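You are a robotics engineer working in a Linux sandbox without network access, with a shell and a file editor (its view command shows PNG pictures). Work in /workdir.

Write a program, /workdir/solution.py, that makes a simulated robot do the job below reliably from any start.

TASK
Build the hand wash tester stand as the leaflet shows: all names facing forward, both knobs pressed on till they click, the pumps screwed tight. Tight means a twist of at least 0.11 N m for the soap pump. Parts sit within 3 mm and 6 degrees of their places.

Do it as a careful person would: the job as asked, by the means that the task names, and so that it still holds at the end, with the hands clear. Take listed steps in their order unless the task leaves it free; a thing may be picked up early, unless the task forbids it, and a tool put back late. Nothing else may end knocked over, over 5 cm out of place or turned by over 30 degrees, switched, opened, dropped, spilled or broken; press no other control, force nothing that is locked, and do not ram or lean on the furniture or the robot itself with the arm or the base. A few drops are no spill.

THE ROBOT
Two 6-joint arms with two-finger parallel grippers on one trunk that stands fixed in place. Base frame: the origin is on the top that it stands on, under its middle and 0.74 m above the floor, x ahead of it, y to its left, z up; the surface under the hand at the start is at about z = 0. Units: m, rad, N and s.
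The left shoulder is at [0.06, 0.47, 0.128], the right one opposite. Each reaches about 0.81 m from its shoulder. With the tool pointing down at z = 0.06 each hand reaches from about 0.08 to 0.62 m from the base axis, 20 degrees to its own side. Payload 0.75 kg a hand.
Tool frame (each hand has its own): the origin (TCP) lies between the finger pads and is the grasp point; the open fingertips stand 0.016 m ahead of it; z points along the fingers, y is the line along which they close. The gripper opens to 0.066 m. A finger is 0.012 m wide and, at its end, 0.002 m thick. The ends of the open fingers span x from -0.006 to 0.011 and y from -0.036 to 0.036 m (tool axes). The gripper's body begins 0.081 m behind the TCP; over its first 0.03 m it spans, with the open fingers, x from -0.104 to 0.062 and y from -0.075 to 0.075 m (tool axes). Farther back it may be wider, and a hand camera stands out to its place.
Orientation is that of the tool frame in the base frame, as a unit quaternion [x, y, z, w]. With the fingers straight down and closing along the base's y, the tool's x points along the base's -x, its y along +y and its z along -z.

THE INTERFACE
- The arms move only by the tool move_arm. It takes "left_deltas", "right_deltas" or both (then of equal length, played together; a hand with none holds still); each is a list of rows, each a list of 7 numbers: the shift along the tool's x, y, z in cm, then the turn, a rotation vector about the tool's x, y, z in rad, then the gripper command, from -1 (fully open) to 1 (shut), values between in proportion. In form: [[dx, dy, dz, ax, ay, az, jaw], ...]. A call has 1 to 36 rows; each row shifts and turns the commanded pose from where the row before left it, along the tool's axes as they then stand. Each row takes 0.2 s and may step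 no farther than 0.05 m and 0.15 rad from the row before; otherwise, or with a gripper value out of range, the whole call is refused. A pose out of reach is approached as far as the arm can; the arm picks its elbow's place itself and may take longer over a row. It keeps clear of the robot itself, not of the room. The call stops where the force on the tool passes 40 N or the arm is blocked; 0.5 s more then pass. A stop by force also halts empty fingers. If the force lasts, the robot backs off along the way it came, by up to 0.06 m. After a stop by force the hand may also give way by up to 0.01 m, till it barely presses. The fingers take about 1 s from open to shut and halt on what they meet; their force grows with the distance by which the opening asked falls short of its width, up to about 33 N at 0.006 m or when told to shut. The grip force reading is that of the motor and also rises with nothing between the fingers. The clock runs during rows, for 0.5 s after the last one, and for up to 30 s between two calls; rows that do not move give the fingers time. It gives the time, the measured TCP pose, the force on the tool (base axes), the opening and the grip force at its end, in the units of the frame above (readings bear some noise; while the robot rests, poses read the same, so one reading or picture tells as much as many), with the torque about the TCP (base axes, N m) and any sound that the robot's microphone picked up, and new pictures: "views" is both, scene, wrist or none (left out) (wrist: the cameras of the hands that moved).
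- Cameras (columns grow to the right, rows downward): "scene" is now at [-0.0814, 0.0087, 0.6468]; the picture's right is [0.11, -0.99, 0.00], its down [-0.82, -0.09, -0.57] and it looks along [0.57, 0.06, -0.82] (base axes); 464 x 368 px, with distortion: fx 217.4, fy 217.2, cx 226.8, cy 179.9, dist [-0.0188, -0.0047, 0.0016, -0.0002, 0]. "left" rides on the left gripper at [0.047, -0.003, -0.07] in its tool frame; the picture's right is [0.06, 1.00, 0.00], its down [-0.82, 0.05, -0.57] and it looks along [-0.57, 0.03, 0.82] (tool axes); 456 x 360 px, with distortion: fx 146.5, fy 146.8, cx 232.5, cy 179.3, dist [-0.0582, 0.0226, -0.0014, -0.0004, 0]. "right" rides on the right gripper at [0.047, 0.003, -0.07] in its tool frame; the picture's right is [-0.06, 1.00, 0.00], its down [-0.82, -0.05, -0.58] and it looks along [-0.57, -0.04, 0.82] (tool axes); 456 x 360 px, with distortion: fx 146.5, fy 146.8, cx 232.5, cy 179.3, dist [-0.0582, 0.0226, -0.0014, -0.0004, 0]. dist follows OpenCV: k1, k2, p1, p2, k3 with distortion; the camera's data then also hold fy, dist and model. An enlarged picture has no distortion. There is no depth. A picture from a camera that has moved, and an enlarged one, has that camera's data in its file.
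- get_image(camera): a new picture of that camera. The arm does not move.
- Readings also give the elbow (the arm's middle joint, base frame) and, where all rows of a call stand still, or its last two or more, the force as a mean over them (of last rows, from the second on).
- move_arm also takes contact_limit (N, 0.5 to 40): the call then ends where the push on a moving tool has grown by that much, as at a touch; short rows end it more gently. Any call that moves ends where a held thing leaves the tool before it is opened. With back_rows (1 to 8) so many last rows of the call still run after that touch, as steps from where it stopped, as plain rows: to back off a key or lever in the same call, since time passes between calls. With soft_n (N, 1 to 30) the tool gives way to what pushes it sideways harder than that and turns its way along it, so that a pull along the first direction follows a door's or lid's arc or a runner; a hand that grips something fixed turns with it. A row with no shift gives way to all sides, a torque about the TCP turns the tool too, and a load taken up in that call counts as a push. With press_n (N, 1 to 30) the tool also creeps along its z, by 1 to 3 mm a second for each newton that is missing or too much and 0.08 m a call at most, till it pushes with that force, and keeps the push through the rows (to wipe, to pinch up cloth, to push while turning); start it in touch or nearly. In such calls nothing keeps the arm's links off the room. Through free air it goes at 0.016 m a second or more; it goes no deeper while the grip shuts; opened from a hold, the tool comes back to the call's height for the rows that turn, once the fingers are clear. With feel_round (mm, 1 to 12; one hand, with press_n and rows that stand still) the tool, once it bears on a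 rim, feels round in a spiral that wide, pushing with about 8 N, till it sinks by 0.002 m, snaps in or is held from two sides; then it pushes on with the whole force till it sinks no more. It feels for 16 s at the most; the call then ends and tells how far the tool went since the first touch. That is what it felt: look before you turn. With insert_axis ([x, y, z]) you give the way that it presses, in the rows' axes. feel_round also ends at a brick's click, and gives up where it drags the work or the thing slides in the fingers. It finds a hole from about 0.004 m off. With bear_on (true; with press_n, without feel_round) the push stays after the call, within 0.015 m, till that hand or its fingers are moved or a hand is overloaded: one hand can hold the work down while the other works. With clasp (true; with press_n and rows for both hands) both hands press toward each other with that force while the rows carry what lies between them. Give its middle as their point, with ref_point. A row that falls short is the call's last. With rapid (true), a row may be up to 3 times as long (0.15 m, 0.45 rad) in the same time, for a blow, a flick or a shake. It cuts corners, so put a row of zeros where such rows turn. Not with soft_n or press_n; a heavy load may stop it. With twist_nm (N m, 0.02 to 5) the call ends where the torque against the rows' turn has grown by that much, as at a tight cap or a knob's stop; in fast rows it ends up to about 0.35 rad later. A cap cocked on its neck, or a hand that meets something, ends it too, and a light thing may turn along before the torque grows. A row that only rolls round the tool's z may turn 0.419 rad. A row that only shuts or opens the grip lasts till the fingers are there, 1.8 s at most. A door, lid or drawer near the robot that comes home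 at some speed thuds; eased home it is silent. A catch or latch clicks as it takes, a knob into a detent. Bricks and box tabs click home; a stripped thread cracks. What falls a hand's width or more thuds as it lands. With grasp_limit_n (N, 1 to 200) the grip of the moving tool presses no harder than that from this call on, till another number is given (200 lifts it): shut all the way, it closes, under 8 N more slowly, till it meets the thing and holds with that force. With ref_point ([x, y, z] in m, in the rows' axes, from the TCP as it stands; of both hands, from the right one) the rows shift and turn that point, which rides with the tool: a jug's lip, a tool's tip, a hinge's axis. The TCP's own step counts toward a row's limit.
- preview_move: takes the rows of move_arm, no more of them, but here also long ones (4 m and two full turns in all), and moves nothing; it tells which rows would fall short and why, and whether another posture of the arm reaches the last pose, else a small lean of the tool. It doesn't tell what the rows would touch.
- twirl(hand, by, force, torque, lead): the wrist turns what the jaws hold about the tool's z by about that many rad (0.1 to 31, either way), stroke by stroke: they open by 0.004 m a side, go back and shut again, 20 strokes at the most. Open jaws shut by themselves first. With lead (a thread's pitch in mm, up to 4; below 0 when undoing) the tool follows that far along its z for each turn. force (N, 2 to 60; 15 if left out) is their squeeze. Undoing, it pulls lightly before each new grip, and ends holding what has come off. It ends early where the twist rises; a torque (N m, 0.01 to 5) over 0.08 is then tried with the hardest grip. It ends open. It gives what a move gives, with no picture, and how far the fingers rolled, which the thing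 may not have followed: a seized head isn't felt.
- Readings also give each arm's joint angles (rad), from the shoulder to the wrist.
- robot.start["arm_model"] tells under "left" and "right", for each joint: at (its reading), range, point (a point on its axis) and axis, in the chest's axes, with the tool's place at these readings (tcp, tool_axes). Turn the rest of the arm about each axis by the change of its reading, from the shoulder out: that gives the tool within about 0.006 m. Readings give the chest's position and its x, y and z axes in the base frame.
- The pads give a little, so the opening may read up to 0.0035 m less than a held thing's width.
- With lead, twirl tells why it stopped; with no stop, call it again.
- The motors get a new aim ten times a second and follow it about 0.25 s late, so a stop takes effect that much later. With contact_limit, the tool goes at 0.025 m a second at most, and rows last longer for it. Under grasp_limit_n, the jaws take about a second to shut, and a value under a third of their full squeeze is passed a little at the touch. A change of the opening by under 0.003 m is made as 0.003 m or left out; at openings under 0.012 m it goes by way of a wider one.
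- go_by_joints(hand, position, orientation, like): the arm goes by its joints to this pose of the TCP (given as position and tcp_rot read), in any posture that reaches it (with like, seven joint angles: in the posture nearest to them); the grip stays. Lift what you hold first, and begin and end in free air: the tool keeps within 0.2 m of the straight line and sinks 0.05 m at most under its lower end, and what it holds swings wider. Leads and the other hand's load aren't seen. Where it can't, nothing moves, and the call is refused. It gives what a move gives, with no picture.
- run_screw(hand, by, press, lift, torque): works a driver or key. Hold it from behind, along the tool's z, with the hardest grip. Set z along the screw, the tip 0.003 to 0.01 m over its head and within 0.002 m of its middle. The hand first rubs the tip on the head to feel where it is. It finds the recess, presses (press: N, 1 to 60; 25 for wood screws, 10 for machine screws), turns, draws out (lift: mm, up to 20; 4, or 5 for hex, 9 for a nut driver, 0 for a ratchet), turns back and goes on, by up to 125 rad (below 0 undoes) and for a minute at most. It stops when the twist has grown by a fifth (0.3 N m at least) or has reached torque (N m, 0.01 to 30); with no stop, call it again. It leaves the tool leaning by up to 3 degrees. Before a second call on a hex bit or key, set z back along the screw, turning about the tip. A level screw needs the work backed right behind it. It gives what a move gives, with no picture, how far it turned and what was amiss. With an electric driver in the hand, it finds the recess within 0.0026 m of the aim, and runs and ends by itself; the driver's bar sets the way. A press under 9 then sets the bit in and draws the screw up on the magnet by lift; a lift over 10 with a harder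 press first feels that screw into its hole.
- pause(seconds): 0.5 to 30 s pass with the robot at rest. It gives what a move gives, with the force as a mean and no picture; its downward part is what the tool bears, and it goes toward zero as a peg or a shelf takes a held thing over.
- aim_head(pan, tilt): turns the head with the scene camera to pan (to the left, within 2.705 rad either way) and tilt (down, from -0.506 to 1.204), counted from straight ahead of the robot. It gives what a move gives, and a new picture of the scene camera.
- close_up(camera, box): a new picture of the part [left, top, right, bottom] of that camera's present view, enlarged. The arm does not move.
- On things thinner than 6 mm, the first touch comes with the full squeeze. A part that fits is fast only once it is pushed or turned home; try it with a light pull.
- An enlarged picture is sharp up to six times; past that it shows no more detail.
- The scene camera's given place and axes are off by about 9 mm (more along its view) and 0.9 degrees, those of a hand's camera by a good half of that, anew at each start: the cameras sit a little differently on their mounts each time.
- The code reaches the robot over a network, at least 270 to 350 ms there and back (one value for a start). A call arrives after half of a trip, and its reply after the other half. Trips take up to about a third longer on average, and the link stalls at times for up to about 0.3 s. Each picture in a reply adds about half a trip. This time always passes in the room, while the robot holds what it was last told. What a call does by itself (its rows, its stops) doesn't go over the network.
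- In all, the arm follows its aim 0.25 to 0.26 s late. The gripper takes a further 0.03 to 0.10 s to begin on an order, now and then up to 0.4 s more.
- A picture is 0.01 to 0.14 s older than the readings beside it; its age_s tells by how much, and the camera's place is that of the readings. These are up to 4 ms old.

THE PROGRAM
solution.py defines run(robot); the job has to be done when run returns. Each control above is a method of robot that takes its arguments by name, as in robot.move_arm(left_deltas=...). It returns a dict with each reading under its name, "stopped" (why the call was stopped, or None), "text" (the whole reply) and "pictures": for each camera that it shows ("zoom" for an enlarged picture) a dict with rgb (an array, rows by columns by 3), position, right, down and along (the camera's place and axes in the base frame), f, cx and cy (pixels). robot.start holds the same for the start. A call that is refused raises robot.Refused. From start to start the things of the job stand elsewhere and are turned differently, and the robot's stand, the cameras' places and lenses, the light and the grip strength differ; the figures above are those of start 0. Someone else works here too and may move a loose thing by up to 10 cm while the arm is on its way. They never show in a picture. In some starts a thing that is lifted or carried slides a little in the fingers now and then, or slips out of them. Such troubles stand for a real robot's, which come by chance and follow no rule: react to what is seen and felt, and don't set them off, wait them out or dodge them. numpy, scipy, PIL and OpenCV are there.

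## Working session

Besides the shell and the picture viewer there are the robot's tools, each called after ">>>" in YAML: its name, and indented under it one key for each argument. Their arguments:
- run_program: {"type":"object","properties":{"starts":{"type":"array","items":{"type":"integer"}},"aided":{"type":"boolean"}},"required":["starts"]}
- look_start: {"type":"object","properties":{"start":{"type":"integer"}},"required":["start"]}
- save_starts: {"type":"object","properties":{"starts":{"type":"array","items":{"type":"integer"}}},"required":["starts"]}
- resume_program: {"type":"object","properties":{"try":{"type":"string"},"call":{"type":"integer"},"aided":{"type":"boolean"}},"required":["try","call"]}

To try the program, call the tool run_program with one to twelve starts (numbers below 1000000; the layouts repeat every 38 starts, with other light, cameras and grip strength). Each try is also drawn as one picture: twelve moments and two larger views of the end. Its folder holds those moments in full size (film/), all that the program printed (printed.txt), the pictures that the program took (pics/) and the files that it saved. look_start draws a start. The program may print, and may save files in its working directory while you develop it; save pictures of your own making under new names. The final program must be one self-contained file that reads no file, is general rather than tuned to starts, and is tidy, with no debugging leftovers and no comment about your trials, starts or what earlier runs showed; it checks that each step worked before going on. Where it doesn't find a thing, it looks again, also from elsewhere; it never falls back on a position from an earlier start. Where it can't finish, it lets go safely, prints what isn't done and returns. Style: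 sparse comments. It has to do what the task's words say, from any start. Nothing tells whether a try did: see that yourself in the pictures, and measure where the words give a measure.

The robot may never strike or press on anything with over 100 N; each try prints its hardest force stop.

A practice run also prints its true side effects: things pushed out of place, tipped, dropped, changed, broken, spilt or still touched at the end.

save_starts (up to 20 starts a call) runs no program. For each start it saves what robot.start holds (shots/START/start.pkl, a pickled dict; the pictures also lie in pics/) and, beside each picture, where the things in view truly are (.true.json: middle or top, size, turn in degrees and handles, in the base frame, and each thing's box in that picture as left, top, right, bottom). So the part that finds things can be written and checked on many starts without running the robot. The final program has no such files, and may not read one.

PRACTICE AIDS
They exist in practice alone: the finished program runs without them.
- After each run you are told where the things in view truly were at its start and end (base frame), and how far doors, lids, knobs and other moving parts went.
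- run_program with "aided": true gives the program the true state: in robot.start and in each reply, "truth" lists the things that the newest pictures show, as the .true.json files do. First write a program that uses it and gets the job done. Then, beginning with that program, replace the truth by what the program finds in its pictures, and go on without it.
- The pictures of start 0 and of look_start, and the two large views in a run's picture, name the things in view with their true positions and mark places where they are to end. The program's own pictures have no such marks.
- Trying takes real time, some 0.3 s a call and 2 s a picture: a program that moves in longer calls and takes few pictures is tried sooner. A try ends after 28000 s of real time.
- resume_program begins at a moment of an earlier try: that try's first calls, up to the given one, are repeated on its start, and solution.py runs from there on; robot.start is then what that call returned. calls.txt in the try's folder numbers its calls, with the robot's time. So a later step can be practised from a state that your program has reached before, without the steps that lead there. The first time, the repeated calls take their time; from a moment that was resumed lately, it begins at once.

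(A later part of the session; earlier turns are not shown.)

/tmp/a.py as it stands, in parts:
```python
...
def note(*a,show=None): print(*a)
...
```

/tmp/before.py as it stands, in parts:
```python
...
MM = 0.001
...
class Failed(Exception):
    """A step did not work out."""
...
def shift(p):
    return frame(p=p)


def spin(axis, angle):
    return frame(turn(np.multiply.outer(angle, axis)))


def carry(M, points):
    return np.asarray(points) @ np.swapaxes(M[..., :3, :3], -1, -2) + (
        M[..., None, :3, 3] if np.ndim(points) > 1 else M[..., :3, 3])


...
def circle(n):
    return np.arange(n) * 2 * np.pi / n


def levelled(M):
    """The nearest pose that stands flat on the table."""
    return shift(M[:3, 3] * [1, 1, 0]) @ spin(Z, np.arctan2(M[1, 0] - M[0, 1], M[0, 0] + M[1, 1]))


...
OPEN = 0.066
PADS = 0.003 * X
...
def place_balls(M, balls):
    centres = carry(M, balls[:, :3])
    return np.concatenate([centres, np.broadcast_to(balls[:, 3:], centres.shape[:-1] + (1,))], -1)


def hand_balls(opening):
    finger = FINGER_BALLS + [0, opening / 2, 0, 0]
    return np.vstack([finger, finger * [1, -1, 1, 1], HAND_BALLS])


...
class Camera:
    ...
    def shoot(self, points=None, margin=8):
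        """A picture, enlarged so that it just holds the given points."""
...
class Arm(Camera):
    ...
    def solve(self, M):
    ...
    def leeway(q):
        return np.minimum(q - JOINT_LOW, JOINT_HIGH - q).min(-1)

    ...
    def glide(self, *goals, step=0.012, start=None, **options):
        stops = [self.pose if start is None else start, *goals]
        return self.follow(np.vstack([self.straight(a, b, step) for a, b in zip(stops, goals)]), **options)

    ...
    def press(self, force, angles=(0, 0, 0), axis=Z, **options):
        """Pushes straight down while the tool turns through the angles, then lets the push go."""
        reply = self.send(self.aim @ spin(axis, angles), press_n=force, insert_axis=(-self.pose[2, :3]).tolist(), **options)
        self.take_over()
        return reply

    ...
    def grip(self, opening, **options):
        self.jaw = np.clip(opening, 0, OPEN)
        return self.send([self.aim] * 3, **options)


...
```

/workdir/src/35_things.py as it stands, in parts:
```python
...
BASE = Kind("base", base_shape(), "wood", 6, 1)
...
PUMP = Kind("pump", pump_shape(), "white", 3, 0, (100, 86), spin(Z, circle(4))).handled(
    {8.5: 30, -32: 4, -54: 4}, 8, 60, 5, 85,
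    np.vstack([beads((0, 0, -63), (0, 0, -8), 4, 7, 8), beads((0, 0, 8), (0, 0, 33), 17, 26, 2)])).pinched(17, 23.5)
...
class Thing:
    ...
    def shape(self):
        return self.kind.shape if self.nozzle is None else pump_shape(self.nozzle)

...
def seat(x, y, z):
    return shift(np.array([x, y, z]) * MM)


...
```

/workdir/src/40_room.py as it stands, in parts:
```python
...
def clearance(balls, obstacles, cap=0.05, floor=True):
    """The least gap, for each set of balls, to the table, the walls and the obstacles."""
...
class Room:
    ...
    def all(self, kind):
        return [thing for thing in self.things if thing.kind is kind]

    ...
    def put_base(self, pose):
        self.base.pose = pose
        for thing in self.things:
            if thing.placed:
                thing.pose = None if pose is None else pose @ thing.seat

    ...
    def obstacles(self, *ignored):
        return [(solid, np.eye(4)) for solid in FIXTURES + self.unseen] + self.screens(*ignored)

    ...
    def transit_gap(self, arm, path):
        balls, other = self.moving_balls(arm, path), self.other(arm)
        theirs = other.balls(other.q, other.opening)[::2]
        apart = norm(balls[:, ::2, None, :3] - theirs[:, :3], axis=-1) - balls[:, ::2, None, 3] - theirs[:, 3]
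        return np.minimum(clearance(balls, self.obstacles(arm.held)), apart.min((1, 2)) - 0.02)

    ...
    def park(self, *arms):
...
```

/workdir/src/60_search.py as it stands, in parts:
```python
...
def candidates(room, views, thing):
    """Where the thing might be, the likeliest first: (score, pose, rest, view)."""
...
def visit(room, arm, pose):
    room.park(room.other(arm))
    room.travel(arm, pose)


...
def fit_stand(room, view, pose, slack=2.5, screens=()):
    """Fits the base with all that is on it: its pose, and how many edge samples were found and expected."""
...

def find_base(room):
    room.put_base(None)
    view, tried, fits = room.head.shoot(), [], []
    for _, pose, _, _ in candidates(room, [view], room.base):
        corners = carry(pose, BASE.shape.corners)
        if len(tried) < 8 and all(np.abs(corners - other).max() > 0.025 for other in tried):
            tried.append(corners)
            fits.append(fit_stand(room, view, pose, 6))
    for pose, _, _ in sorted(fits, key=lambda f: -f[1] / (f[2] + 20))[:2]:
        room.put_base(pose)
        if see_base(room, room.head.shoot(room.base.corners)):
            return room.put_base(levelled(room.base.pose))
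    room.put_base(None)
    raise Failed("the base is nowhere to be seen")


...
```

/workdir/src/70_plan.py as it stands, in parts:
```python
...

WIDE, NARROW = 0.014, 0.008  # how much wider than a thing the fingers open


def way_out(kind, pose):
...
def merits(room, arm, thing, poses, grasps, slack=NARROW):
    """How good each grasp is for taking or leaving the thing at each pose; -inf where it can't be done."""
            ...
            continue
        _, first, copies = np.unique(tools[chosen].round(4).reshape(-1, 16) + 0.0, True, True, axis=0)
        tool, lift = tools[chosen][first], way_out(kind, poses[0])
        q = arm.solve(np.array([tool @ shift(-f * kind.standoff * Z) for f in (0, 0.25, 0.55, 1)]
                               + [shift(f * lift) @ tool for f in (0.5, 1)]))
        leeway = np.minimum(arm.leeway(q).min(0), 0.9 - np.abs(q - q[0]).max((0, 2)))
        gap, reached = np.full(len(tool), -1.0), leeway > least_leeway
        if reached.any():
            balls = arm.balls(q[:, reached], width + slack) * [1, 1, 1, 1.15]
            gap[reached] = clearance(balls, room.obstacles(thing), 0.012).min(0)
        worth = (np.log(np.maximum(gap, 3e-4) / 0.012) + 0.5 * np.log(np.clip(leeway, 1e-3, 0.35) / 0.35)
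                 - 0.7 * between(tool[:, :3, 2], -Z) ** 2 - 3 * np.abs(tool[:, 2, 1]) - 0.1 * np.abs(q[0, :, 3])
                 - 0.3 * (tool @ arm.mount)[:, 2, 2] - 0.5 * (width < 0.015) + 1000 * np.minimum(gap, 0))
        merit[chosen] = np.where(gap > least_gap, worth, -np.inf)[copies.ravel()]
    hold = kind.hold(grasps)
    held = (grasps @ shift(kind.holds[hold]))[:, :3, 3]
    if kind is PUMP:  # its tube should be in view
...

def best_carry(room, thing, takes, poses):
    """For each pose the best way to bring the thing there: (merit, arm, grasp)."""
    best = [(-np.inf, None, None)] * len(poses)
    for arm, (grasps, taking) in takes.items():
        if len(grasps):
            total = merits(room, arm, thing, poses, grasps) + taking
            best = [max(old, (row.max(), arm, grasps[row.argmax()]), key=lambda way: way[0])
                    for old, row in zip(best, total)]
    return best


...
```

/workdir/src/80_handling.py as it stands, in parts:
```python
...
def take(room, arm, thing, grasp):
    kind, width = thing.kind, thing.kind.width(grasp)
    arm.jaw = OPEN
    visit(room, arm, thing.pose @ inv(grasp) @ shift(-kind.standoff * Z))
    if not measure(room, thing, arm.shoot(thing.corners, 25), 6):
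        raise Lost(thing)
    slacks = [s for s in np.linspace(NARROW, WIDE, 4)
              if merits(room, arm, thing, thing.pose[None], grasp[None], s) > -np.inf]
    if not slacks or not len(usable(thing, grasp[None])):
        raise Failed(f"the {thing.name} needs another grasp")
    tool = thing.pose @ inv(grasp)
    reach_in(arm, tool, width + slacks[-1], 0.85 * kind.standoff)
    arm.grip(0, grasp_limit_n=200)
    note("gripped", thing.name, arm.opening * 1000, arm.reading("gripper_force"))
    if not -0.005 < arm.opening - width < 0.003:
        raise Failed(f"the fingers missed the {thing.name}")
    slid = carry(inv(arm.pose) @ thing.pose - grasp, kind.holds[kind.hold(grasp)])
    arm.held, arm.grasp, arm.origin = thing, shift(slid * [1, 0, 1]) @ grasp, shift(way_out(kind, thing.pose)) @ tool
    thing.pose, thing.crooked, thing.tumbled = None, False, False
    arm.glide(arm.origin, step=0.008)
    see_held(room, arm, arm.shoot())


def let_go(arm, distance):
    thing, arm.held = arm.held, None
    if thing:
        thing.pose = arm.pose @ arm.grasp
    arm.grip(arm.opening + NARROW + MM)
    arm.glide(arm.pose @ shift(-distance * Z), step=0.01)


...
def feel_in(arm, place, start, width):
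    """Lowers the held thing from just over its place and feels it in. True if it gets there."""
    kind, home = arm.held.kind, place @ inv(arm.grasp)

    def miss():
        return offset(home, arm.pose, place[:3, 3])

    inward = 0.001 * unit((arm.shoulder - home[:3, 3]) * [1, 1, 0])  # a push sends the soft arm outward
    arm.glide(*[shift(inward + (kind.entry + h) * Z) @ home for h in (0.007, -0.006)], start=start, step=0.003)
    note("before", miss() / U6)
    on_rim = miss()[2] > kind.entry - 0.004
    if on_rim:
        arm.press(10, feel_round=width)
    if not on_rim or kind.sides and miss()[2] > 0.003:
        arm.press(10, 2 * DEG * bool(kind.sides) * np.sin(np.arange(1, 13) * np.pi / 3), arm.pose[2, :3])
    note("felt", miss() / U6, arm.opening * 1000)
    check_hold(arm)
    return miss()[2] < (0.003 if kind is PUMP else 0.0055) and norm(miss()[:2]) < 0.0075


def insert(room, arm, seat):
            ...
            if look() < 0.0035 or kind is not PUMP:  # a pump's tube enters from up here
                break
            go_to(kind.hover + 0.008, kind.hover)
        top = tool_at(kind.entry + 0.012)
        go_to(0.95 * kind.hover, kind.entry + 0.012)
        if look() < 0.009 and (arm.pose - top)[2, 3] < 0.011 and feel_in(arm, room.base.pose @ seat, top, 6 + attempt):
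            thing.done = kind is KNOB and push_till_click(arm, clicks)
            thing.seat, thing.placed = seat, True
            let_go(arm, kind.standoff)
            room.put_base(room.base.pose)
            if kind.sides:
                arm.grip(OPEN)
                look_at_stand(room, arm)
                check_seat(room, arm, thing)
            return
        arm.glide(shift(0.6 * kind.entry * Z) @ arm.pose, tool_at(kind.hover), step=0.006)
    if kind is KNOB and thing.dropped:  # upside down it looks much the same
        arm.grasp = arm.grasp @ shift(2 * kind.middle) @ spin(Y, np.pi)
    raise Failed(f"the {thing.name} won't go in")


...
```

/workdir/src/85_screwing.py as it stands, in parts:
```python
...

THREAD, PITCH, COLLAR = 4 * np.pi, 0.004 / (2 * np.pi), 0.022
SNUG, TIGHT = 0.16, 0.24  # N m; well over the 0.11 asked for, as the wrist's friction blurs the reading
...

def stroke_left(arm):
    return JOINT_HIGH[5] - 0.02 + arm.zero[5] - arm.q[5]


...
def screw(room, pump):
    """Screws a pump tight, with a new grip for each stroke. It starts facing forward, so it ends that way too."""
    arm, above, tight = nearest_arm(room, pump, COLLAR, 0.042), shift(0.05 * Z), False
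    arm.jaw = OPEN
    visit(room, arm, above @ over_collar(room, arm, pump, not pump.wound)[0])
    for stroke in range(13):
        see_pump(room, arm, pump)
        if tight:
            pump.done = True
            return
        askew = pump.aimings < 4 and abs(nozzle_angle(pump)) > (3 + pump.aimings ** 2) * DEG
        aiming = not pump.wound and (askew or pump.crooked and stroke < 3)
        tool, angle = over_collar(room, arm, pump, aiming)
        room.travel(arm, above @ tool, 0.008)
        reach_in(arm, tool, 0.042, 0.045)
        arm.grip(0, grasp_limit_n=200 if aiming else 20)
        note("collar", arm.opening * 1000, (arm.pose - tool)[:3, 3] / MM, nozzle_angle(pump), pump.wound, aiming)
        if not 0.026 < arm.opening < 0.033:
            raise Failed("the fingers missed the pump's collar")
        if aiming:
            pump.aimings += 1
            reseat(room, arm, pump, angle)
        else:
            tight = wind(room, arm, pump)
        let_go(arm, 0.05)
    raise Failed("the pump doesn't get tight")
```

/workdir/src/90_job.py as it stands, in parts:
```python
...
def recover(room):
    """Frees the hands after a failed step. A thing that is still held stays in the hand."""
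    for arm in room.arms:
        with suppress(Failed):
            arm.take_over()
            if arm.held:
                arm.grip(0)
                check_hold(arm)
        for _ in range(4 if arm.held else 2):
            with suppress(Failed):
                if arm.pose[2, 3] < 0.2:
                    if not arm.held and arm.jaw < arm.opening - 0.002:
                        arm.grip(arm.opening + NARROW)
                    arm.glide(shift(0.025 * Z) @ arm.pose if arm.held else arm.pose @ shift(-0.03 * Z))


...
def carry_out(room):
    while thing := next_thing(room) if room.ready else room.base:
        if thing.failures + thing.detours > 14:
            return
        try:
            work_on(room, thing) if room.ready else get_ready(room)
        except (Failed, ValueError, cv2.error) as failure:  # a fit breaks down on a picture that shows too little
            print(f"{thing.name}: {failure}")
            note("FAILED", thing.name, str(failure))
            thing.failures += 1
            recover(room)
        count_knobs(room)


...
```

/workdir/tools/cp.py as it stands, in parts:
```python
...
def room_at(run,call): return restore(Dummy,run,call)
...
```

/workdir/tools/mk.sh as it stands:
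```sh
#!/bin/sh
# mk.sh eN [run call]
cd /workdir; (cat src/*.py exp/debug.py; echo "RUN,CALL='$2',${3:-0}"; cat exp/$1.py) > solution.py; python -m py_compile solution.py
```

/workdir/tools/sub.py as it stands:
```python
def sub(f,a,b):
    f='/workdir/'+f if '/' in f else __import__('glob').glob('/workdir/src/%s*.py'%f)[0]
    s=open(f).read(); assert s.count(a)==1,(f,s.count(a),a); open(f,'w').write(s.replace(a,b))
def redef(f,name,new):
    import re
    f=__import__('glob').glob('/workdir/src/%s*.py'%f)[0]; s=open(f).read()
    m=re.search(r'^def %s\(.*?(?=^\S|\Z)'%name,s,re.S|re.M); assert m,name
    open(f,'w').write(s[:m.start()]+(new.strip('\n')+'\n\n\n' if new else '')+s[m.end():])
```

```bash
cd /workdir
python - <<'EOF'
exec(open('/workdir/tools/sub.py').read())
sub('70','''WIDE, NARROW = 0.014, 0.008  # how much wider than a thing the fingers open
''','''WIDE, NARROW = 0.014, 0.008  # how much wider than a thing the fingers open
PAST_NOZZLE = 0.028  # a pump that is let go may swing round, and its nozzle must not catch on a finger
''')
sub('70','''def best_carry(''','''def widest(room, arm, thing, pose, grasp, most):
    """The most slack that the fingers have room for in a grasp, or 0."""
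    return max((slack for slack in np.linspace(NARROW, most, 4)
                if merits(room, arm, thing, pose[None], grasp[None], slack) > -np.inf), default=0)


def best_carry(''')
sub('80','''    slacks = [s for s in np.linspace(NARROW, WIDE, 4)
              if merits(room, arm, thing, thing.pose[None], grasp[None], s) > -np.inf]
    if not slacks or''','''    slack = widest(room, arm, thing, thing.pose, grasp, WIDE)
    if not slack or''')
sub('80','width + slacks[-1]','width + slack')
sub('80','def let_go(arm, distance):','def let_go(arm, distance, slack=0):')
sub('80','arm.grip(arm.opening + NARROW + MM)','arm.grip(arm.opening + max(slack, NARROW) + MM)')
sub('80','''            let_go(arm, kind.standoff)
            room.put_base(room.base.pose)
            if kind.sides:
                arm.grip(OPEN)
''','''            slack = widest(room, arm, thing, room.base.pose @ seat, arm.grasp, PAST_NOZZLE) if kind is PUMP else 0
            let_go(arm, kind.standoff, slack)
            arm.grip(OPEN)
            room.put_base(room.base.pose)
            if kind.sides:
''')
sub('80','''        arm.press(10, feel_round=width)
    if not on_rim or kind.sides and miss()[2] > 0.003:
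''','''        arm.press(10, feel_round=width)
    cocked = on_rim and kind is PUMP and miss()[2] > 0.0005
    if cocked:
        note("cocked", miss() / U6)
        arm.glide(home, step=0.002)
    if cocked or not on_rim or kind.sides and miss()[2] > 0.003:
''')
sub('85','''        let_go(arm, 0.05)
''','''        let_go(arm, 0.05, PAST_NOZZLE)
        arm.grip(OPEN)
''')
redef('60','find_base','''def spot_base(room, camera):
    view, tried, fits = camera.shoot(), [], []
    for _, pose, _, _ in candidates(room, [view], room.base):
        corners = carry(pose, BASE.shape.corners)
        if len(tried) < 8 and all(np.abs(corners - other).max() > 0.025 for other in tried):
            tried.append(corners)
            fits.append(fit_stand(room, view, pose, 6))
    for pose, _, _ in sorted(fits, key=lambda f: -f[1] / (f[2] + 20))[:2]:
        pose, found, expected = fit_stand(room, camera.shoot(carry(pose, BASE.shape.corners)), pose)
        if found > max(0.55 * (expected - 50), 40):
            return levelled(pose)
    return None


def find_base(room):
    """Looks for the base with the scene camera, then with those of the free hands."""
    room.put_base(None)
    room.put_base(spot_base(room, room.head))
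    for arm in room.arms:
        if room.base.pose is None and not arm.held:
            visit(room, arm, shift((0.22, 0.1 * arm.side, 0.27)) @ spin(Y, np.pi))
            room.put_base(spot_base(room, arm))
            room.park(arm)
    if room.base.pose is None:
        room.base.failures += 1
        raise Failed("the base is nowhere to be seen")
''')
sub('90','if thing.failures + thing.detours > 14:','if max(thing.failures + thing.detours, room.base.failures) > 14:')
EOF
grep -n "0.042" src/*.py; grep -n "let_go" src/*.py
```

```text
src/85_screwing.py:41:    tools, q = from_above(room, arm, pump, COLLAR, angles, 0.042)
src/85_screwing.py:112:    arm, above, tight = nearest_arm(room, pump, COLLAR, 0.042), shift(0.05 * Z), False
src/85_screwing.py:124:        reach_in(arm, tool, 0.042, 0.045)
src/80_handling.py:81:def let_go(arm, distance, slack=0):
src/80_handling.py:188:            let_go(arm, kind.standoff, slack)
src/80_handling.py:209:    let_go(arm, kind.standoff)
src/85_screwing.py:134:        let_go(arm, 0.05, PAST_NOZZLE)
src/90_job.py:73:            let_go(arm, 0.06)
```

```bash
cd /workdir; python - <<'EOF'
exec(open('/workdir/tools/sub.py').read())
s=open('/workdir/src/85_screwing.py').read().replace('0.042','GAPE'); open('/workdir/src/85_screwing.py','w').write(s)
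sub('85','THREAD, PITCH, COLLAR = 4 * np.pi, 0.004 / (2 * np.pi), 0.022','THREAD, PITCH, COLLAR, GAPE = 4 * np.pi, 0.004 / (2 * np.pi), 0.022, 0.054')
sub('85','''def stroke_left(arm):''','''def on_collar(arm):
    return 0.026 < arm.opening < 0.033


def stroke_left(arm):''')
sub('85','if not 0.026 < arm.opening < 0.033:\n            raise','if not on_collar(arm):\n            raise')
sub('90','arm.grip(arm.opening + NARROW)','arm.grip(arm.opening + (PAST_NOZZLE if on_collar(arm) else NARROW))')
EOF
cat > /tmp/n2.py <<'EOF'
exec(open('/workdir/tools/cp.py').read())
import glob
cp=max(int(f.split('cp_')[1][:-4]) for f in glob.glob('/workdir/runs/031_start119/cp_*'))
room=room_at('031_start119',cp)
for p in room.all(PUMP):
    for o in (.042,.054,.058):
        tools = shift(p.pose[:3, 3] + COLLAR * Z) @ spin(Z, circle(72)) @ spin(Y, np.pi) @ shift(-PADS)
        print(round(p.seat[0,3],3),o,round(clearance(place_balls(tools,hand_balls(o)),room.obstacles(p)).min()/MM,1),end=' | ')
    print()
for arm in room.arms: print(arm.leeway(arm.solve(shift((0.22, 0.1 * arm.side, 0.27)) @ spin(Y, np.pi))), room.transit_gap(arm,arm.solve(shift((0.22, 0.1 * arm.side, 0.27)) @ spin(Y, [np.pi]))))
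EOF
python /tmp/n2.py
```

```text
-0.09 0.042 6.3 | -0.09 0.054 1.0 | -0.09 0.058 -0.8 | 
-0.03 0.042 6.2 | -0.03 0.054 1.0 | -0.03 0.058 -0.8 | 
0.09 0.042 6.4 | 0.09 0.054 1.1 | 0.09 0.058 -0.6 | 
0.03 0.042 6.3 | 0.03 0.054 1.0 | 0.03 0.058 -0.8 | 
0.3625274991125633 [0.05]
0.3625274991125633 [0.05]
```

```bash
cd /workdir; python - <<'EOF'
exec(open('/workdir/tools/sub.py').read())
sub('85','0.022, 0.054','0.022, 0.048')
sub('70','PAST_NOZZLE = 0.028','PAST_NOZZLE = 0.024')
EOF
tools/mk.sh full; rm -rf /tmp/src_034; cp -r src /tmp/src_034
```

```text
(no output)
```

>>> run_program:
  starts: [60,62,64,26,24,58,59,61,63,65,140,141]
  aided: true

```text
start 60: the program ran to its end; ended at 2153 s after 792 calls; force stops 0; side effects: none; picture: runs/034_start60/film.png
truly, at the start (base frame, m): tester base middle [0.23, 0.02, 0.048], turned 4.0 degrees; pink tester bottle middle [0.164, 0.37, 0.047], turned 105.0 degrees; pink scent tile middle [0.524, 0.249, 0.015], turned -119.0 degrees; yellow tester bottle middle [0.336, 0.138, 0.047], turned 4.0 degrees; yellow scent tile middle [0.24, 0.188, 0.015], turned 97.0 degrees; green tester bottle middle [0.451, 0.226, 0.047], turned -137.0 degrees; green scent tile middle [0.246, -0.075, 0.015], turned -11.0 degrees; purple tester bottle middle [0.13, 0.237, 0.047], turned 177.0 degrees; purple scent tile middle [0.602, 0.32, 0.015], turned 160.0 degrees; locking bar middle [0.435, -0.005, 0.015], turned -90.0 degrees; soap pump middle [0.326, -0.148, 0.019], turned -14.0 degrees; soap pump middle [0.225, -0.223, 0.019], turned 125.0 degrees; soap pump middle [0.438, -0.187, 0.019], turned 23.0 degrees; soap pump middle [0.152, -0.175, 0.019], turned -106.0 degrees; locking knob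 middle [0.262, -0.335, 0.009], turned 173.0 degrees; locking knob middle [0.414, -0.367, 0.009], turned -115.0 degrees
truly, at the end (base frame, m): tester base middle [0.23, 0.02, 0.048], turned 4.0 degrees; pink tester bottle middle [0.139, 0.03, 0.055], turned 3.0 degrees; pink scent tile middle [0.142, -0.021, 0.031], turned 4.0 degrees; yellow tester bottle middle [0.199, 0.034, 0.055], turned 3.0 degrees; yellow scent tile middle [0.202, -0.017, 0.031], turned 4.0 degrees; green tester bottle middle [0.258, 0.038, 0.055], turned 3.0 degrees; green scent tile middle [0.262, -0.013, 0.031], turned 4.0 degrees; purple tester bottle middle [0.318, 0.042, 0.055], turned 3.0 degrees; purple scent tile middle [0.322, -0.009, 0.031], turned 4.0 degrees; locking bar middle [0.228, 0.037, 0.082], turned -176.0 degrees; soap pump middle [0.139, 0.025, 0.077], turned 4.0 degrees; soap pump middle [0.259, 0.033, 0.077], turned 4.0 degrees; soap pump middle [0.199, 0.028, 0.077], turned 4.0 degrees; soap pump middle [0.319, 0.037, 0.077], turned 4.0 degrees; locking knob middle [0.093, 0.027, 0.095], turned -31.0 degrees; locking knob middle [0.364, 0.045, 0.095], turned 114.0 degrees
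base: the hands' pictures of the base don't agree
The stand is built.

start 62: the program ran to its end; ended at 1846 s after 721 calls; force stops 0; side effects: none; picture: runs/034_start62/film.png
truly, at the start (base frame, m): tester base middle [0.248, -0.012, 0.048], turned 80.0 degrees; pink tester bottle middle [0.178, 0.295, 0.047], turned -154.0 degrees; pink scent tile middle [0.353, 0.139, 0.015], turned -97.0 degrees; yellow tester bottle middle [0.288, 0.234, 0.047], turned -95.0 degrees; yellow scent tile middle [0.388, 0.36, 0.015], turned 28.0 degrees; green tester bottle middle [0.537, 0.347, 0.047], turned 2.0 degrees; green scent tile middle [0.491, 0.275, 0.015], turned 42.0 degrees; purple tester bottle middle [0.194, 0.201, 0.047], turned -151.0 degrees; purple scent tile middle [0.458, 0.325, 0.015], turned -164.0 degrees; locking bar middle [0.463, 0.026, 0.015], turned -87.0 degrees; soap pump middle [0.275, -0.245, 0.019], turned 107.0 degrees; soap pump middle [0.255, -0.333, 0.019], turned 74.0 degrees; soap pump middle [0.386, -0.33, 0.019], turned 19.0 degrees; soap pump middle [0.114, -0.163, 0.019], turned -53.0 degrees; locking knob middle [0.362, -0.078, 0.009], turned -81.0 degrees; locking knob middle [0.358, -0.122, 0.009], turned 76.0 degrees
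truly, at the end (base frame, m): tester base middle [0.247, -0.013, 0.048], turned 80.0 degrees; pink tester bottle middle [0.216, -0.099, 0.055], turned 79.0 degrees; pink scent tile middle [0.266, -0.107, 0.031], turned 80.0 degrees; yellow tester bottle middle [0.227, -0.039, 0.055], turned 80.0 degrees; yellow scent tile middle [0.277, -0.049, 0.031], turned 80.0 degrees; green tester bottle middle [0.237, 0.02, 0.055], turned 79.0 degrees; green scent tile middle [0.288, 0.011, 0.031], turned 80.0 degrees; purple tester bottle middle [0.247, 0.079, 0.055], turned 80.0 degrees; purple scent tile middle [0.298, 0.069, 0.031], turned 80.0 degrees; locking bar middle [0.232, -0.01, 0.082], turned -100.0 degrees; soap pump middle [0.253, 0.077, 0.077], turned 77.0 degrees; soap pump middle [0.232, -0.04, 0.077], turned 79.0 degrees; soap pump middle [0.221, -0.1, 0.077], turned 78.0 degrees; soap pump middle [0.242, 0.017, 0.077], turned 63.0 degrees; locking knob middle [0.256, 0.124, 0.095], turned 90.0 degrees; locking knob middle [0.208, -0.144, 0.095], turned -98.0 degrees
pink bottle: no free way for the left arm
pump: the pump needs another grasp
The stand is built.

start 64: the program ran to its end; ended at 1913 s after 723 calls; force stops 0; side effects: none; picture: runs/034_start64/film.png
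truly, at the start (base frame, m): tester base middle [0.313, -0.028, 0.048], turned -88.0 degrees; pink tester bottle middle [0.299, 0.272, 0.047], turned -66.0 degrees; pink scent tile middle [0.282, 0.159, 0.015], turned -164.0 degrees; yellow tester bottle middle [0.444, 0.241, 0.047], turned 149.0 degrees; yellow scent tile middle [0.303, 0.448, 0.015], turned -93.0 degrees; green tester bottle middle [0.509, 0.394, 0.047], turned 67.0 degrees; green scent tile middle [0.197, 0.043, 0.015], turned -6.0 degrees; purple tester bottle middle [0.155, 0.216, 0.047], turned 29.0 degrees; purple scent tile middle [0.134, 0.328, 0.015], turned -111.0 degrees; locking bar middle [0.442, 0.031, 0.015], turned -82.0 degrees; soap pump middle [0.196, -0.368, 0.019], turned -56.0 degrees; soap pump middle [0.558, -0.327, 0.019], turned -144.0 degrees; soap pump middle [0.046, -0.167, 0.019], turned 30.0 degrees; soap pump middle [0.111, -0.058, 0.019], turned 83.0 degrees; locking knob middle [0.2, -0.119, 0.009], turned 40.0 degrees; locking knob middle [0.558, -0.246, 0.009], turned 55.0 degrees
truly, at the end (base frame, m): tester base middle [0.303, -0.021, 0.048], turned -89.0 degrees; pink tester bottle middle [0.318, 0.069, 0.055], turned -89.0 degrees; pink scent tile middle [0.267, 0.068, 0.031], turned -90.0 degrees; yellow tester bottle middle [0.319, 0.009, 0.055], turned -90.0 degrees; yellow scent tile middle [0.268, 0.008, 0.031], turned -89.0 degrees; green tester bottle middle [0.32, -0.051, 0.055], turned -89.0 degrees; green scent tile middle [0.269, -0.052, 0.031], turned -89.0 degrees; purple tester bottle middle [0.32, -0.111, 0.055], turned -90.0 degrees; purple scent tile middle [0.269, -0.112, 0.031], turned -89.0 degrees; locking bar middle [0.319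, -0.021, 0.082], turned -89.0 degrees; soap pump middle [0.314, -0.051, 0.077], turned -88.0 degrees; soap pump middle [0.313, 0.009, 0.077], turned -90.0 degrees; soap pump middle [0.312, 0.07, 0.077], turned -94.0 degrees; soap pump middle [0.315, -0.111, 0.077], turned -92.0 degrees; locking knob middle [0.317, 0.115, 0.095], turned -95.0 degrees; locking knob middle [0.321, -0.157, 0.095], turned -166.0 degrees
The stand is built.

start 26: the program ran to its end; ended at 2143 s after 805 calls; force stops 0; side effects: none; picture: runs/034_start26/film.png
truly, at the start (base frame, m): tester base middle [0.313, -0.028, 0.048], turned -88.0 degrees; pink tester bottle middle [0.299, 0.272, 0.047], turned -66.0 degrees; pink scent tile middle [0.282, 0.159, 0.015], turned -164.0 degrees; yellow tester bottle middle [0.444, 0.241, 0.047], turned 149.0 degrees; yellow scent tile middle [0.303, 0.448, 0.015], turned -93.0 degrees; green tester bottle middle [0.509, 0.394, 0.047], turned 67.0 degrees; green scent tile middle [0.197, 0.043, 0.015], turned -6.0 degrees; purple tester bottle middle [0.155, 0.216, 0.047], turned 29.0 degrees; purple scent tile middle [0.134, 0.328, 0.015], turned -111.0 degrees; locking bar middle [0.442, 0.031, 0.015], turned -82.0 degrees; soap pump middle [0.196, -0.368, 0.019], turned -56.0 degrees; soap pump middle [0.558, -0.327, 0.019], turned -144.0 degrees; soap pump middle [0.046, -0.167, 0.019], turned 30.0 degrees; soap pump middle [0.111, -0.058, 0.019], turned 83.0 degrees; locking knob middle [0.2, -0.119, 0.009], turned 40.0 degrees; locking knob middle [0.558, -0.246, 0.009], turned 55.0 degrees
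truly, at the end (base frame, m): tester base middle [0.311, -0.028, 0.048], turned -88.0 degrees; pink tester bottle middle [0.323, 0.063, 0.055], turned -88.0 degrees; pink scent tile middle [0.272, 0.06, 0.031], turned -88.0 degrees; yellow tester bottle middle [0.326, 0.003, 0.055], turned -88.0 degrees; yellow scent tile middle [0.274, 0.001, 0.031], turned -88.0 degrees; green tester bottle middle [0.328, -0.057, 0.055], turned -88.0 degrees; green scent tile middle [0.277, -0.059, 0.031], turned -88.0 degrees; purple tester bottle middle [0.33, -0.117, 0.055], turned -89.0 degrees; purple scent tile middle [0.28, -0.119, 0.031], turned -88.0 degrees; locking bar middle [0.326, -0.028, 0.082], turned -88.0 degrees; soap pump middle [0.323, -0.057, 0.077], turned -88.0 degrees; soap pump middle [0.317, 0.063, 0.077], turned -88.0 degrees; soap pump middle [0.32, 0.004, 0.077], turned -101.0 degrees; soap pump middle [0.325, -0.117, 0.077], turned -88.0 degrees; locking knob middle [0.321, 0.109, 0.095], turned -91.0 degrees; locking knob middle [0.332, -0.163, 0.095], turned -166.0 degrees
purple bottle: no free way for the left arm
purple bottle: no free way for the left arm
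purple tile: stopped in row 4 (left hand): the held thing left the tool; the commanded pose is now the measured one
The stand is built.

start 24: the program ran to its end; ended at 2065 s after 764 calls; force stops 0; side effects: none; picture: runs/034_start24/film.png
truly, at the start (base frame, m): tester base middle [0.248, -0.012, 0.048], turned 80.0 degrees; pink tester bottle middle [0.178, 0.295, 0.047], turned -154.0 degrees; pink scent tile middle [0.353, 0.139, 0.015], turned -97.0 degrees; yellow tester bottle middle [0.288, 0.234, 0.047], turned -95.0 degrees; yellow scent tile middle [0.388, 0.36, 0.015], turned 28.0 degrees; green tester bottle middle [0.537, 0.347, 0.047], turned 2.0 degrees; green scent tile middle [0.491, 0.275, 0.015], turned 42.0 degrees; purple tester bottle middle [0.194, 0.201, 0.047], turned -151.0 degrees; purple scent tile middle [0.458, 0.325, 0.015], turned -164.0 degrees; locking bar middle [0.463, 0.026, 0.015], turned -87.0 degrees; soap pump middle [0.275, -0.245, 0.019], turned 107.0 degrees; soap pump middle [0.255, -0.333, 0.019], turned 74.0 degrees; soap pump middle [0.386, -0.33, 0.019], turned 19.0 degrees; soap pump middle [0.114, -0.163, 0.019], turned -53.0 degrees; locking knob middle [0.362, -0.078, 0.009], turned -81.0 degrees; locking knob middle [0.358, -0.122, 0.009], turned 76.0 degrees
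truly, at the end (base frame, m): tester base middle [0.247, -0.011, 0.048], turned 80.0 degrees; pink tester bottle middle [0.216, -0.097, 0.055], turned 80.0 degrees; pink scent tile middle [0.266, -0.105, 0.031], turned 80.0 degrees; yellow tester bottle middle [0.226, -0.037, 0.055], turned 79.0 degrees; yellow scent tile middle [0.276, -0.046, 0.031], turned 80.0 degrees; green tester bottle middle [0.236, 0.022, 0.055], turned 79.0 degrees; green scent tile middle [0.286, 0.013, 0.031], turned 80.0 degrees; purple tester bottle middle [0.247, 0.081, 0.055], turned 79.0 degrees; purple scent tile middle [0.297, 0.072, 0.031], turned 80.0 degrees; locking bar middle [0.231, -0.008, 0.082], turned -100.0 degrees; soap pump middle [0.242, 0.021, 0.077], turned 81.0 degrees; soap pump middle [0.221, -0.098, 0.077], turned 79.0 degrees; soap pump middle [0.252, 0.08, 0.077], turned 79.0 degrees; soap pump middle [0.231, -0.038, 0.077], turned 79.0 degrees; locking knob middle [0.255, 0.126, 0.095], turned 166.0 degrees; locking knob middle [0.207, -0.142, 0.095], turned 96.0 degrees
pink bottle: no free way for the left arm
pump: the pump needs another grasp
The stand is built.

start 58: the program ran to its end; ended at 1887 s after 718 calls; force stops 0; side effects: none; picture: runs/034_start58/film.png
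truly, at the start (base frame, m): tester base middle [0.321, 0.025, 0.048], turned 92.0 degrees; pink tester bottle middle [0.488, 0.321, 0.047], turned 123.0 degrees; pink scent tile middle [0.217, -0.02, 0.015], turned 77.0 degrees; yellow tester bottle middle [0.437, 0.212, 0.047], turned 120.0 degrees; yellow scent tile middle [0.571, 0.396, 0.015], turned -167.0 degrees; green tester bottle middle [0.404, 0.304, 0.047], turned 136.0 degrees; green scent tile middle [0.195, -0.075, 0.015], turned 159.0 degrees; purple tester bottle middle [0.221, 0.166, 0.047], turned 137.0 degrees; purple scent tile middle [0.308, 0.382, 0.015], turned -108.0 degrees; locking bar middle [0.453, -0.022, 0.015], turned -90.0 degrees; soap pump middle [0.279, -0.298, 0.019], turned -42.0 degrees; soap pump middle [0.473, -0.388, 0.019], turned -147.0 degrees; soap pump middle [0.156, -0.301, 0.019], turned 32.0 degrees; soap pump middle [0.194, -0.2, 0.019], turned -51.0 degrees; locking knob middle [0.526, -0.277, 0.009], turned -109.0 degrees; locking knob middle [0.143, -0.188, 0.009], turned -21.0 degrees
truly, at the end (base frame, m): tester base middle [0.318, 0.024, 0.048], turned 93.0 degrees; pink tester bottle middle [0.306, -0.067, 0.055], turned 92.0 degrees; pink scent tile middle [0.358, -0.065, 0.031], turned 93.0 degrees; yellow tester bottle middle [0.303, -0.007, 0.055], turned 92.0 degrees; yellow scent tile middle [0.354, -0.005, 0.031], turned 92.0 degrees; green tester bottle middle [0.301, 0.053, 0.055], turned 92.0 degrees; green scent tile middle [0.352, 0.055, 0.031], turned 93.0 degrees; purple tester bottle middle [0.299, 0.113, 0.055], turned 92.0 degrees; purple scent tile middle [0.349, 0.115, 0.031], turned 93.0 degrees; locking bar middle [0.302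, 0.023, 0.082], turned -88.0 degrees; soap pump middle [0.304, 0.113, 0.077], turned 93.0 degrees; soap pump middle [0.306, 0.054, 0.077], turned 94.0 degrees; soap pump middle [0.309, -0.007, 0.077], turned 92.0 degrees; soap pump middle [0.312, -0.067, 0.077], turned 95.0 degrees; locking knob middle [0.296, 0.159, 0.095], turned -148.0 degrees; locking knob middle [0.308, -0.113, 0.095], turned -109.0 degrees
The stand is built.

start 59: the program ran to its end; ended at 1814 s after 697 calls; force stops 0; side effects: none; picture: runs/034_start59/film.png
truly, at the start (base frame, m): tester base middle [0.261, 0.013, 0.048], turned 50.0 degrees; pink tester bottle middle [0.274, 0.221, 0.047], turned 98.0 degrees; pink scent tile middle [0.472, 0.342, 0.015], turned -8.0 degrees; yellow tester bottle middle [0.424, 0.201, 0.047], turned -3.0 degrees; yellow scent tile middle [0.118, 0.201, 0.015], turned 82.0 degrees; green tester bottle middle [0.429, 0.432, 0.047], turned 44.0 degrees; green scent tile middle [0.298, 0.342, 0.015], turned 106.0 degrees; purple tester bottle middle [0.373, 0.293, 0.047], turned -43.0 degrees; purple scent tile middle [0.14, 0.358, 0.015], turned 113.0 degrees; locking bar middle [0.435, -0.005, 0.015], turned -90.0 degrees; soap pump middle [0.255, -0.203, 0.019], turned -147.0 degrees; soap pump middle [0.255, -0.352, 0.019], turned -29.0 degrees; soap pump middle [0.12, -0.187, 0.019], turned 54.0 degrees; soap pump middle [0.52, -0.273, 0.019], turned -58.0 degrees; locking knob middle [0.489, -0.156, 0.009], turned 36.0 degrees; locking knob middle [0.183, -0.257, 0.009], turned 83.0 degrees
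truly, at the end (base frame, m): tester base middle [0.26, 0.01, 0.048], turned 51.0 degrees; pink tester bottle middle [0.191, -0.049, 0.055], turned 50.0 degrees; pink scent tile middle [0.23, -0.082, 0.031], turned 51.0 degrees; yellow tester bottle middle [0.229, -0.003, 0.055], turned 50.0 degrees; yellow scent tile middle [0.268, -0.035, 0.031], turned 50.0 degrees; green tester bottle middle [0.267, 0.044, 0.055], turned 51.0 degrees; green scent tile middle [0.306, 0.011, 0.031], turned 51.0 degrees; purple tester bottle middle [0.305, 0.09, 0.055], turned 51.0 degrees; purple scent tile middle [0.344, 0.058, 0.031], turned 51.0 degrees; locking bar middle [0.249, 0.02, 0.082], turned -129.0 degrees; soap pump middle [0.309, 0.086, 0.077], turned 49.0 degrees; soap pump middle [0.271, 0.04, 0.077], turned 53.0 degrees; soap pump middle [0.195, -0.053, 0.077], turned 48.0 degrees; soap pump middle [0.233, -0.007, 0.077], turned 47.0 degrees; locking knob middle [0.162, -0.085, 0.095], turned 174.0 degrees; locking knob middle [0.334, 0.126, 0.095], turned -122.0 degrees
The stand is built.

start 61: the program ran to its end; ended at 1879 s after 707 calls; force stops 0; side effects: none; picture: runs/034_start61/film.png
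truly, at the start (base frame, m): tester base middle [0.333, 0.013, 0.048], turned -94.0 degrees; pink tester bottle middle [0.106, 0.244, 0.047], turned 150.0 degrees; pink scent tile middle [0.371, 0.316, 0.015], turned -69.0 degrees; yellow tester bottle middle [0.357, 0.228, 0.047], turned 133.0 degrees; yellow scent tile middle [0.474, 0.293, 0.015], turned -136.0 degrees; green tester bottle middle [0.489, 0.368, 0.047], turned 112.0 degrees; green scent tile middle [0.156, -0.036, 0.015], turned -115.0 degrees; purple tester bottle middle [0.235, 0.258, 0.047], turned -118.0 degrees; purple scent tile middle [0.158, 0.143, 0.015], turned 120.0 degrees; locking bar middle [0.459, 0.02, 0.015], turned -90.0 degrees; soap pump middle [0.166, -0.323, 0.019], turned -130.0 degrees; soap pump middle [0.306, -0.183, 0.019], turned 47.0 degrees; soap pump middle [0.14, -0.203, 0.019], turned 115.0 degrees; soap pump middle [0.531, -0.254, 0.019], turned 131.0 degrees; locking knob middle [0.245, -0.001, 0.009], turned 114.0 degrees; locking knob middle [0.234, -0.381, 0.009], turned -140.0 degrees
truly, at the end (base frame, m): tester base middle [0.332, 0.013, 0.048], turned -93.0 degrees; pink tester bottle middle [0.353, 0.102, 0.055], turned -94.0 degrees; pink scent tile middle [0.302, 0.105, 0.031], turned -93.0 degrees; yellow tester bottle middle [0.35, 0.042, 0.055], turned -94.0 degrees; yellow scent tile middle [0.299, 0.045, 0.031], turned -93.0 degrees; green tester bottle middle [0.346, -0.018, 0.055], turned -94.0 degrees; green scent tile middle [0.295, -0.015, 0.031], turned -94.0 degrees; purple tester bottle middle [0.343, -0.078, 0.055], turned -94.0 degrees; purple scent tile middle [0.292, -0.075, 0.031], turned -93.0 degrees; locking bar middle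 [0.348, 0.012, 0.082], turned -93.0 degrees; soap pump middle [0.344, 0.042, 0.077], turned -93.0 degrees; soap pump middle [0.341, -0.017, 0.077], turned -95.0 degrees; soap pump middle [0.348, 0.102, 0.077], turned -94.0 degrees; soap pump middle [0.337, -0.078, 0.077], turned -96.0 degrees; locking knob middle [0.34, -0.124, 0.095], turned -130.0 degrees; locking knob middle [0.356, 0.148, 0.095], turned -4.0 degrees
The stand is built.

start 63: the program ran to its end; ended at 1900 s after 704 calls; force stops 0; side effects: none; picture: runs/034_start63/film.png
truly, at the start (base frame, m): tester base middle [0.331, -0.034, 0.048], turned -91.0 degrees; pink tester bottle middle [0.597, 0.292, 0.047], turned 105.0 degrees; pink scent tile middle [0.229, 0.126, 0.015], turned 16.0 degrees; yellow tester bottle middle [0.309, 0.254, 0.047], turned -20.0 degrees; yellow scent tile middle [0.12, 0.187, 0.015], turned 36.0 degrees; green tester bottle middle [0.399, 0.317, 0.047], turned -55.0 degrees; green scent tile middle [0.525, 0.224, 0.015], turned 130.0 degrees; purple tester bottle middle [0.22, 0.047, 0.047], turned 98.0 degrees; purple scent tile middle [0.298, 0.334, 0.015], turned -25.0 degrees; locking bar middle [0.438, 0.0, 0.015], turned -90.0 degrees; soap pump middle [0.194, -0.065, 0.019], turned -117.0 degrees; soap pump middle [0.087, -0.181, 0.019], turned 27.0 degrees; soap pump middle [0.199, -0.33, 0.019], turned -14.0 degrees; soap pump middle [0.321, -0.383, 0.019], turned -63.0 degrees; locking knob middle [0.418, -0.388, 0.009], turned 101.0 degrees; locking knob middle [0.225, -0.18, 0.009], turned 9.0 degrees
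truly, at the end (base frame, m): tester base middle [0.329, -0.036, 0.048], turned -92.0 degrees; pink tester bottle middle [0.349, 0.053, 0.055], turned -93.0 degrees; pink scent tile middle [0.298, 0.055, 0.031], turned -92.0 degrees; yellow tester bottle middle [0.346, -0.006, 0.055], turned -93.0 degrees; yellow scent tile middle [0.295, -0.004, 0.031], turned -92.0 degrees; green tester bottle middle [0.344, -0.067, 0.055], turned -93.0 degrees; green scent tile middle [0.293, -0.064, 0.031], turned -92.0 degrees; purple tester bottle middle [0.342, -0.127, 0.055], turned -92.0 degrees; purple scent tile middle [0.291, -0.124, 0.031], turned -92.0 degrees; locking bar middle [0.345, -0.036, 0.082], turned -92.0 degrees; soap pump middle [0.343, 0.054, 0.077], turned -94.0 degrees; soap pump middle [0.341, -0.006, 0.077], turned -95.0 degrees; soap pump middle [0.339, -0.066, 0.077], turned -96.0 degrees; soap pump middle [0.336, -0.126, 0.077], turned -95.0 degrees; locking knob middle [0.35, 0.099, 0.095], turned -8.0 degrees; locking knob middle [0.34, -0.172, 0.095], turned 20.0 degrees
The stand is built.

start 65: the program ran to its end; ended at 1899 s after 703 calls; force stops 0; side effects: none; picture: runs/034_start65/film.png
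truly, at the start (base frame, m): tester base middle [0.2, 0.011, 0.048], turned -104.0 degrees; pink tester bottle middle [0.294, 0.319, 0.047], turned -104.0 degrees; pink scent tile middle [0.314, 0.242, 0.015], turned -15.0 degrees; yellow tester bottle middle [0.408, 0.26, 0.047], turned -165.0 degrees; yellow scent tile middle [0.132, 0.246, 0.015], turned -176.0 degrees; green tester bottle middle [0.065, 0.148, 0.047], turned 69.0 degrees; green scent tile middle [0.074, 0.248, 0.015], turned 90.0 degrees; purple tester bottle middle [0.327, 0.14, 0.047], turned -103.0 degrees; purple scent tile middle [0.185, 0.295, 0.015], turned -25.0 degrees; locking bar middle [0.436, -0.009, 0.015], turned -89.0 degrees; soap pump middle [0.313, -0.25, 0.015], turned -10.0 degrees; soap pump middle [0.544, -0.329, 0.019], turned 11.0 degrees; soap pump middle [0.428, -0.372, 0.019], turned 14.0 degrees; soap pump middle [0.182, -0.236, 0.019], turned 23.0 degrees; locking knob middle [0.337, -0.118, 0.009], turned 23.0 degrees; locking knob middle [0.367, -0.073, 0.009], turned 179.0 degrees
truly, at the end (base frame, m): tester base middle [0.199, 0.009, 0.048], turned -104.0 degrees; pink tester bottle middle [0.237, 0.092, 0.055], turned -105.0 degrees; pink scent tile middle [0.188, 0.105, 0.031], turned -105.0 degrees; yellow tester bottle middle [0.222, 0.034, 0.055], turned -105.0 degrees; yellow scent tile middle [0.173, 0.046, 0.031], turned -104.0 degrees; green tester bottle middle [0.207, -0.024, 0.055], turned -105.0 degrees; green scent tile middle [0.158, -0.012, 0.031], turned -104.0 degrees; purple tester bottle middle [0.192, -0.083, 0.055], turned -105.0 degrees; purple scent tile middle [0.143, -0.07, 0.031], turned -104.0 degrees; locking bar middle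 [0.215, 0.005, 0.082], turned -105.0 degrees; soap pump middle [0.187, -0.082, 0.077], turned -101.0 degrees; soap pump middle [0.217, 0.035, 0.077], turned -105.0 degrees; soap pump middle [0.232, 0.093, 0.077], turned -104.0 degrees; soap pump middle [0.202, -0.023, 0.077], turned -104.0 degrees; locking knob middle [0.181, -0.127, 0.095], turned -65.0 degrees; locking knob middle [0.249, 0.136, 0.095], turned 60.0 degrees
The stand is built.

start 140: the program ran to its end; ended at 1986 s after 813 calls; force stops 0; side effects: none; picture: runs/034_start140/film.png
truly, at the start (base frame, m): tester base middle [0.313, -0.028, 0.048], turned -88.0 degrees; pink tester bottle middle [0.299, 0.272, 0.047], turned -66.0 degrees; pink scent tile middle [0.282, 0.159, 0.015], turned -164.0 degrees; yellow tester bottle middle [0.444, 0.241, 0.047], turned 149.0 degrees; yellow scent tile middle [0.303, 0.448, 0.015], turned -93.0 degrees; green tester bottle middle [0.509, 0.394, 0.047], turned 67.0 degrees; green scent tile middle [0.197, 0.043, 0.015], turned -6.0 degrees; purple tester bottle middle [0.155, 0.216, 0.047], turned 29.0 degrees; purple scent tile middle [0.134, 0.328, 0.015], turned -111.0 degrees; locking bar middle [0.442, 0.031, 0.015], turned -82.0 degrees; soap pump middle [0.196, -0.368, 0.019], turned -56.0 degrees; soap pump middle [0.558, -0.327, 0.019], turned -144.0 degrees; soap pump middle [0.046, -0.167, 0.019], turned 30.0 degrees; soap pump middle [0.111, -0.058, 0.019], turned 83.0 degrees; locking knob middle [0.2, -0.119, 0.009], turned 40.0 degrees; locking knob middle [0.558, -0.246, 0.009], turned 55.0 degrees
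truly, at the end (base frame, m): tester base middle [0.311, -0.029, 0.048], turned -88.0 degrees; pink tester bottle middle [0.324, 0.062, 0.055], turned -89.0 degrees; pink scent tile middle [0.274, 0.06, 0.031], turned -88.0 degrees; yellow tester bottle middle [0.326, 0.002, 0.055], turned -89.0 degrees; yellow scent tile middle [0.276, 0.0, 0.031], turned -88.0 degrees; green tester bottle middle [0.328, -0.058, 0.055], turned -88.0 degrees; green scent tile middle [0.277, -0.059, 0.031], turned -88.0 degrees; purple tester bottle middle [0.33, -0.118, 0.055], turned -89.0 degrees; purple scent tile middle [0.28, -0.12, 0.031], turned -88.0 degrees; locking bar middle [0.327, -0.028, 0.082], turned -88.0 degrees; soap pump middle [0.321, 0.002, 0.077], turned -89.0 degrees; soap pump middle [0.323, -0.058, 0.077], turned -92.0 degrees; soap pump middle [0.319, 0.062, 0.077], turned -92.0 degrees; soap pump middle [0.325, -0.118, 0.077], turned -91.0 degrees; locking knob middle [0.323, 0.108, 0.095], turned -92.0 degrees; locking knob middle [0.332, -0.164, 0.095], turned -167.0 degrees
purple bottle: no free way for the left arm
purple bottle: no free way for the left arm
pump: the fingers missed the pump
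pump: stopped in row 9 (right hand): the force on the tool changed by as much as was asked; the commanded pose now lies on the row's line, as far along as the tool got
pump: the pump needs another grasp
pump: stopped in row 9 (right hand): the force on the tool changed by as much as was asked; the commanded pose now lies on the row's line, as far along as the tool got
pump: the fingers missed the pump
pump: stopped in row 11 (right hand): the force on the tool changed by as much as was asked; the commanded pose now lies on the row's line, as far along as the tool got
The stand is built.

start 141: the program ran to its end; ended at 2006 s after 799 calls; force stops 0; side effects: none; picture: runs/034_start141/film.png
truly, at the start (base frame, m): tester base middle [0.2, 0.011, 0.048], turned -104.0 degrees; pink tester bottle middle [0.294, 0.319, 0.047], turned -104.0 degrees; pink scent tile middle [0.314, 0.242, 0.015], turned -15.0 degrees; yellow tester bottle middle [0.408, 0.259, 0.047], turned -165.0 degrees; yellow scent tile middle [0.132, 0.246, 0.015], turned -176.0 degrees; green tester bottle middle [0.065, 0.148, 0.047], turned 69.0 degrees; green scent tile middle [0.074, 0.248, 0.015], turned 90.0 degrees; purple tester bottle middle [0.327, 0.14, 0.047], turned -103.0 degrees; purple scent tile middle [0.185, 0.295, 0.015], turned -25.0 degrees; locking bar middle [0.436, -0.01, 0.015], turned -89.0 degrees; soap pump middle [0.313, -0.25, 0.015], turned -10.0 degrees; soap pump middle [0.544, -0.33, 0.019], turned 11.0 degrees; soap pump middle [0.428, -0.372, 0.019], turned 14.0 degrees; soap pump middle [0.182, -0.236, 0.019], turned 23.0 degrees; locking knob middle [0.337, -0.118, 0.009], turned 23.0 degrees; locking knob middle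 [0.367, -0.073, 0.009], turned 179.0 degrees
truly, at the end (base frame, m): tester base middle [0.197, 0.013, 0.048], turned -103.0 degrees; pink tester bottle middle [0.234, 0.096, 0.055], turned -104.0 degrees; pink scent tile middle [0.184, 0.108, 0.031], turned -103.0 degrees; yellow tester bottle middle [0.22, 0.038, 0.055], turned -104.0 degrees; yellow scent tile middle [0.17, 0.049, 0.031], turned -103.0 degrees; green tester bottle middle [0.206, -0.02, 0.055], turned -104.0 degrees; green scent tile middle [0.157, -0.008, 0.031], turned -103.0 degrees; purple tester bottle middle [0.192, -0.079, 0.055], turned -104.0 degrees; purple scent tile middle [0.142, -0.067, 0.031], turned -104.0 degrees; locking bar middle [0.213, 0.009, 0.082], turned -103.0 degrees; soap pump middle [0.187, -0.077, 0.077], turned -104.0 degrees; soap pump middle [0.201, -0.019, 0.077], turned -106.0 degrees; soap pump middle [0.214, 0.039, 0.077], turned -101.0 degrees; soap pump middle [0.228, 0.098, 0.077], turned -108.0 degrees; locking knob middle [0.181, -0.123, 0.095], turned -96.0 degrees; locking knob middle [0.244, 0.141, 0.095], turned 61.0 degrees
purple bottle: the purple bottle has slid in the fingers
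bar: the bar has slid in the fingers
knob: the knob has slid in the fingers
The stand is built.
```

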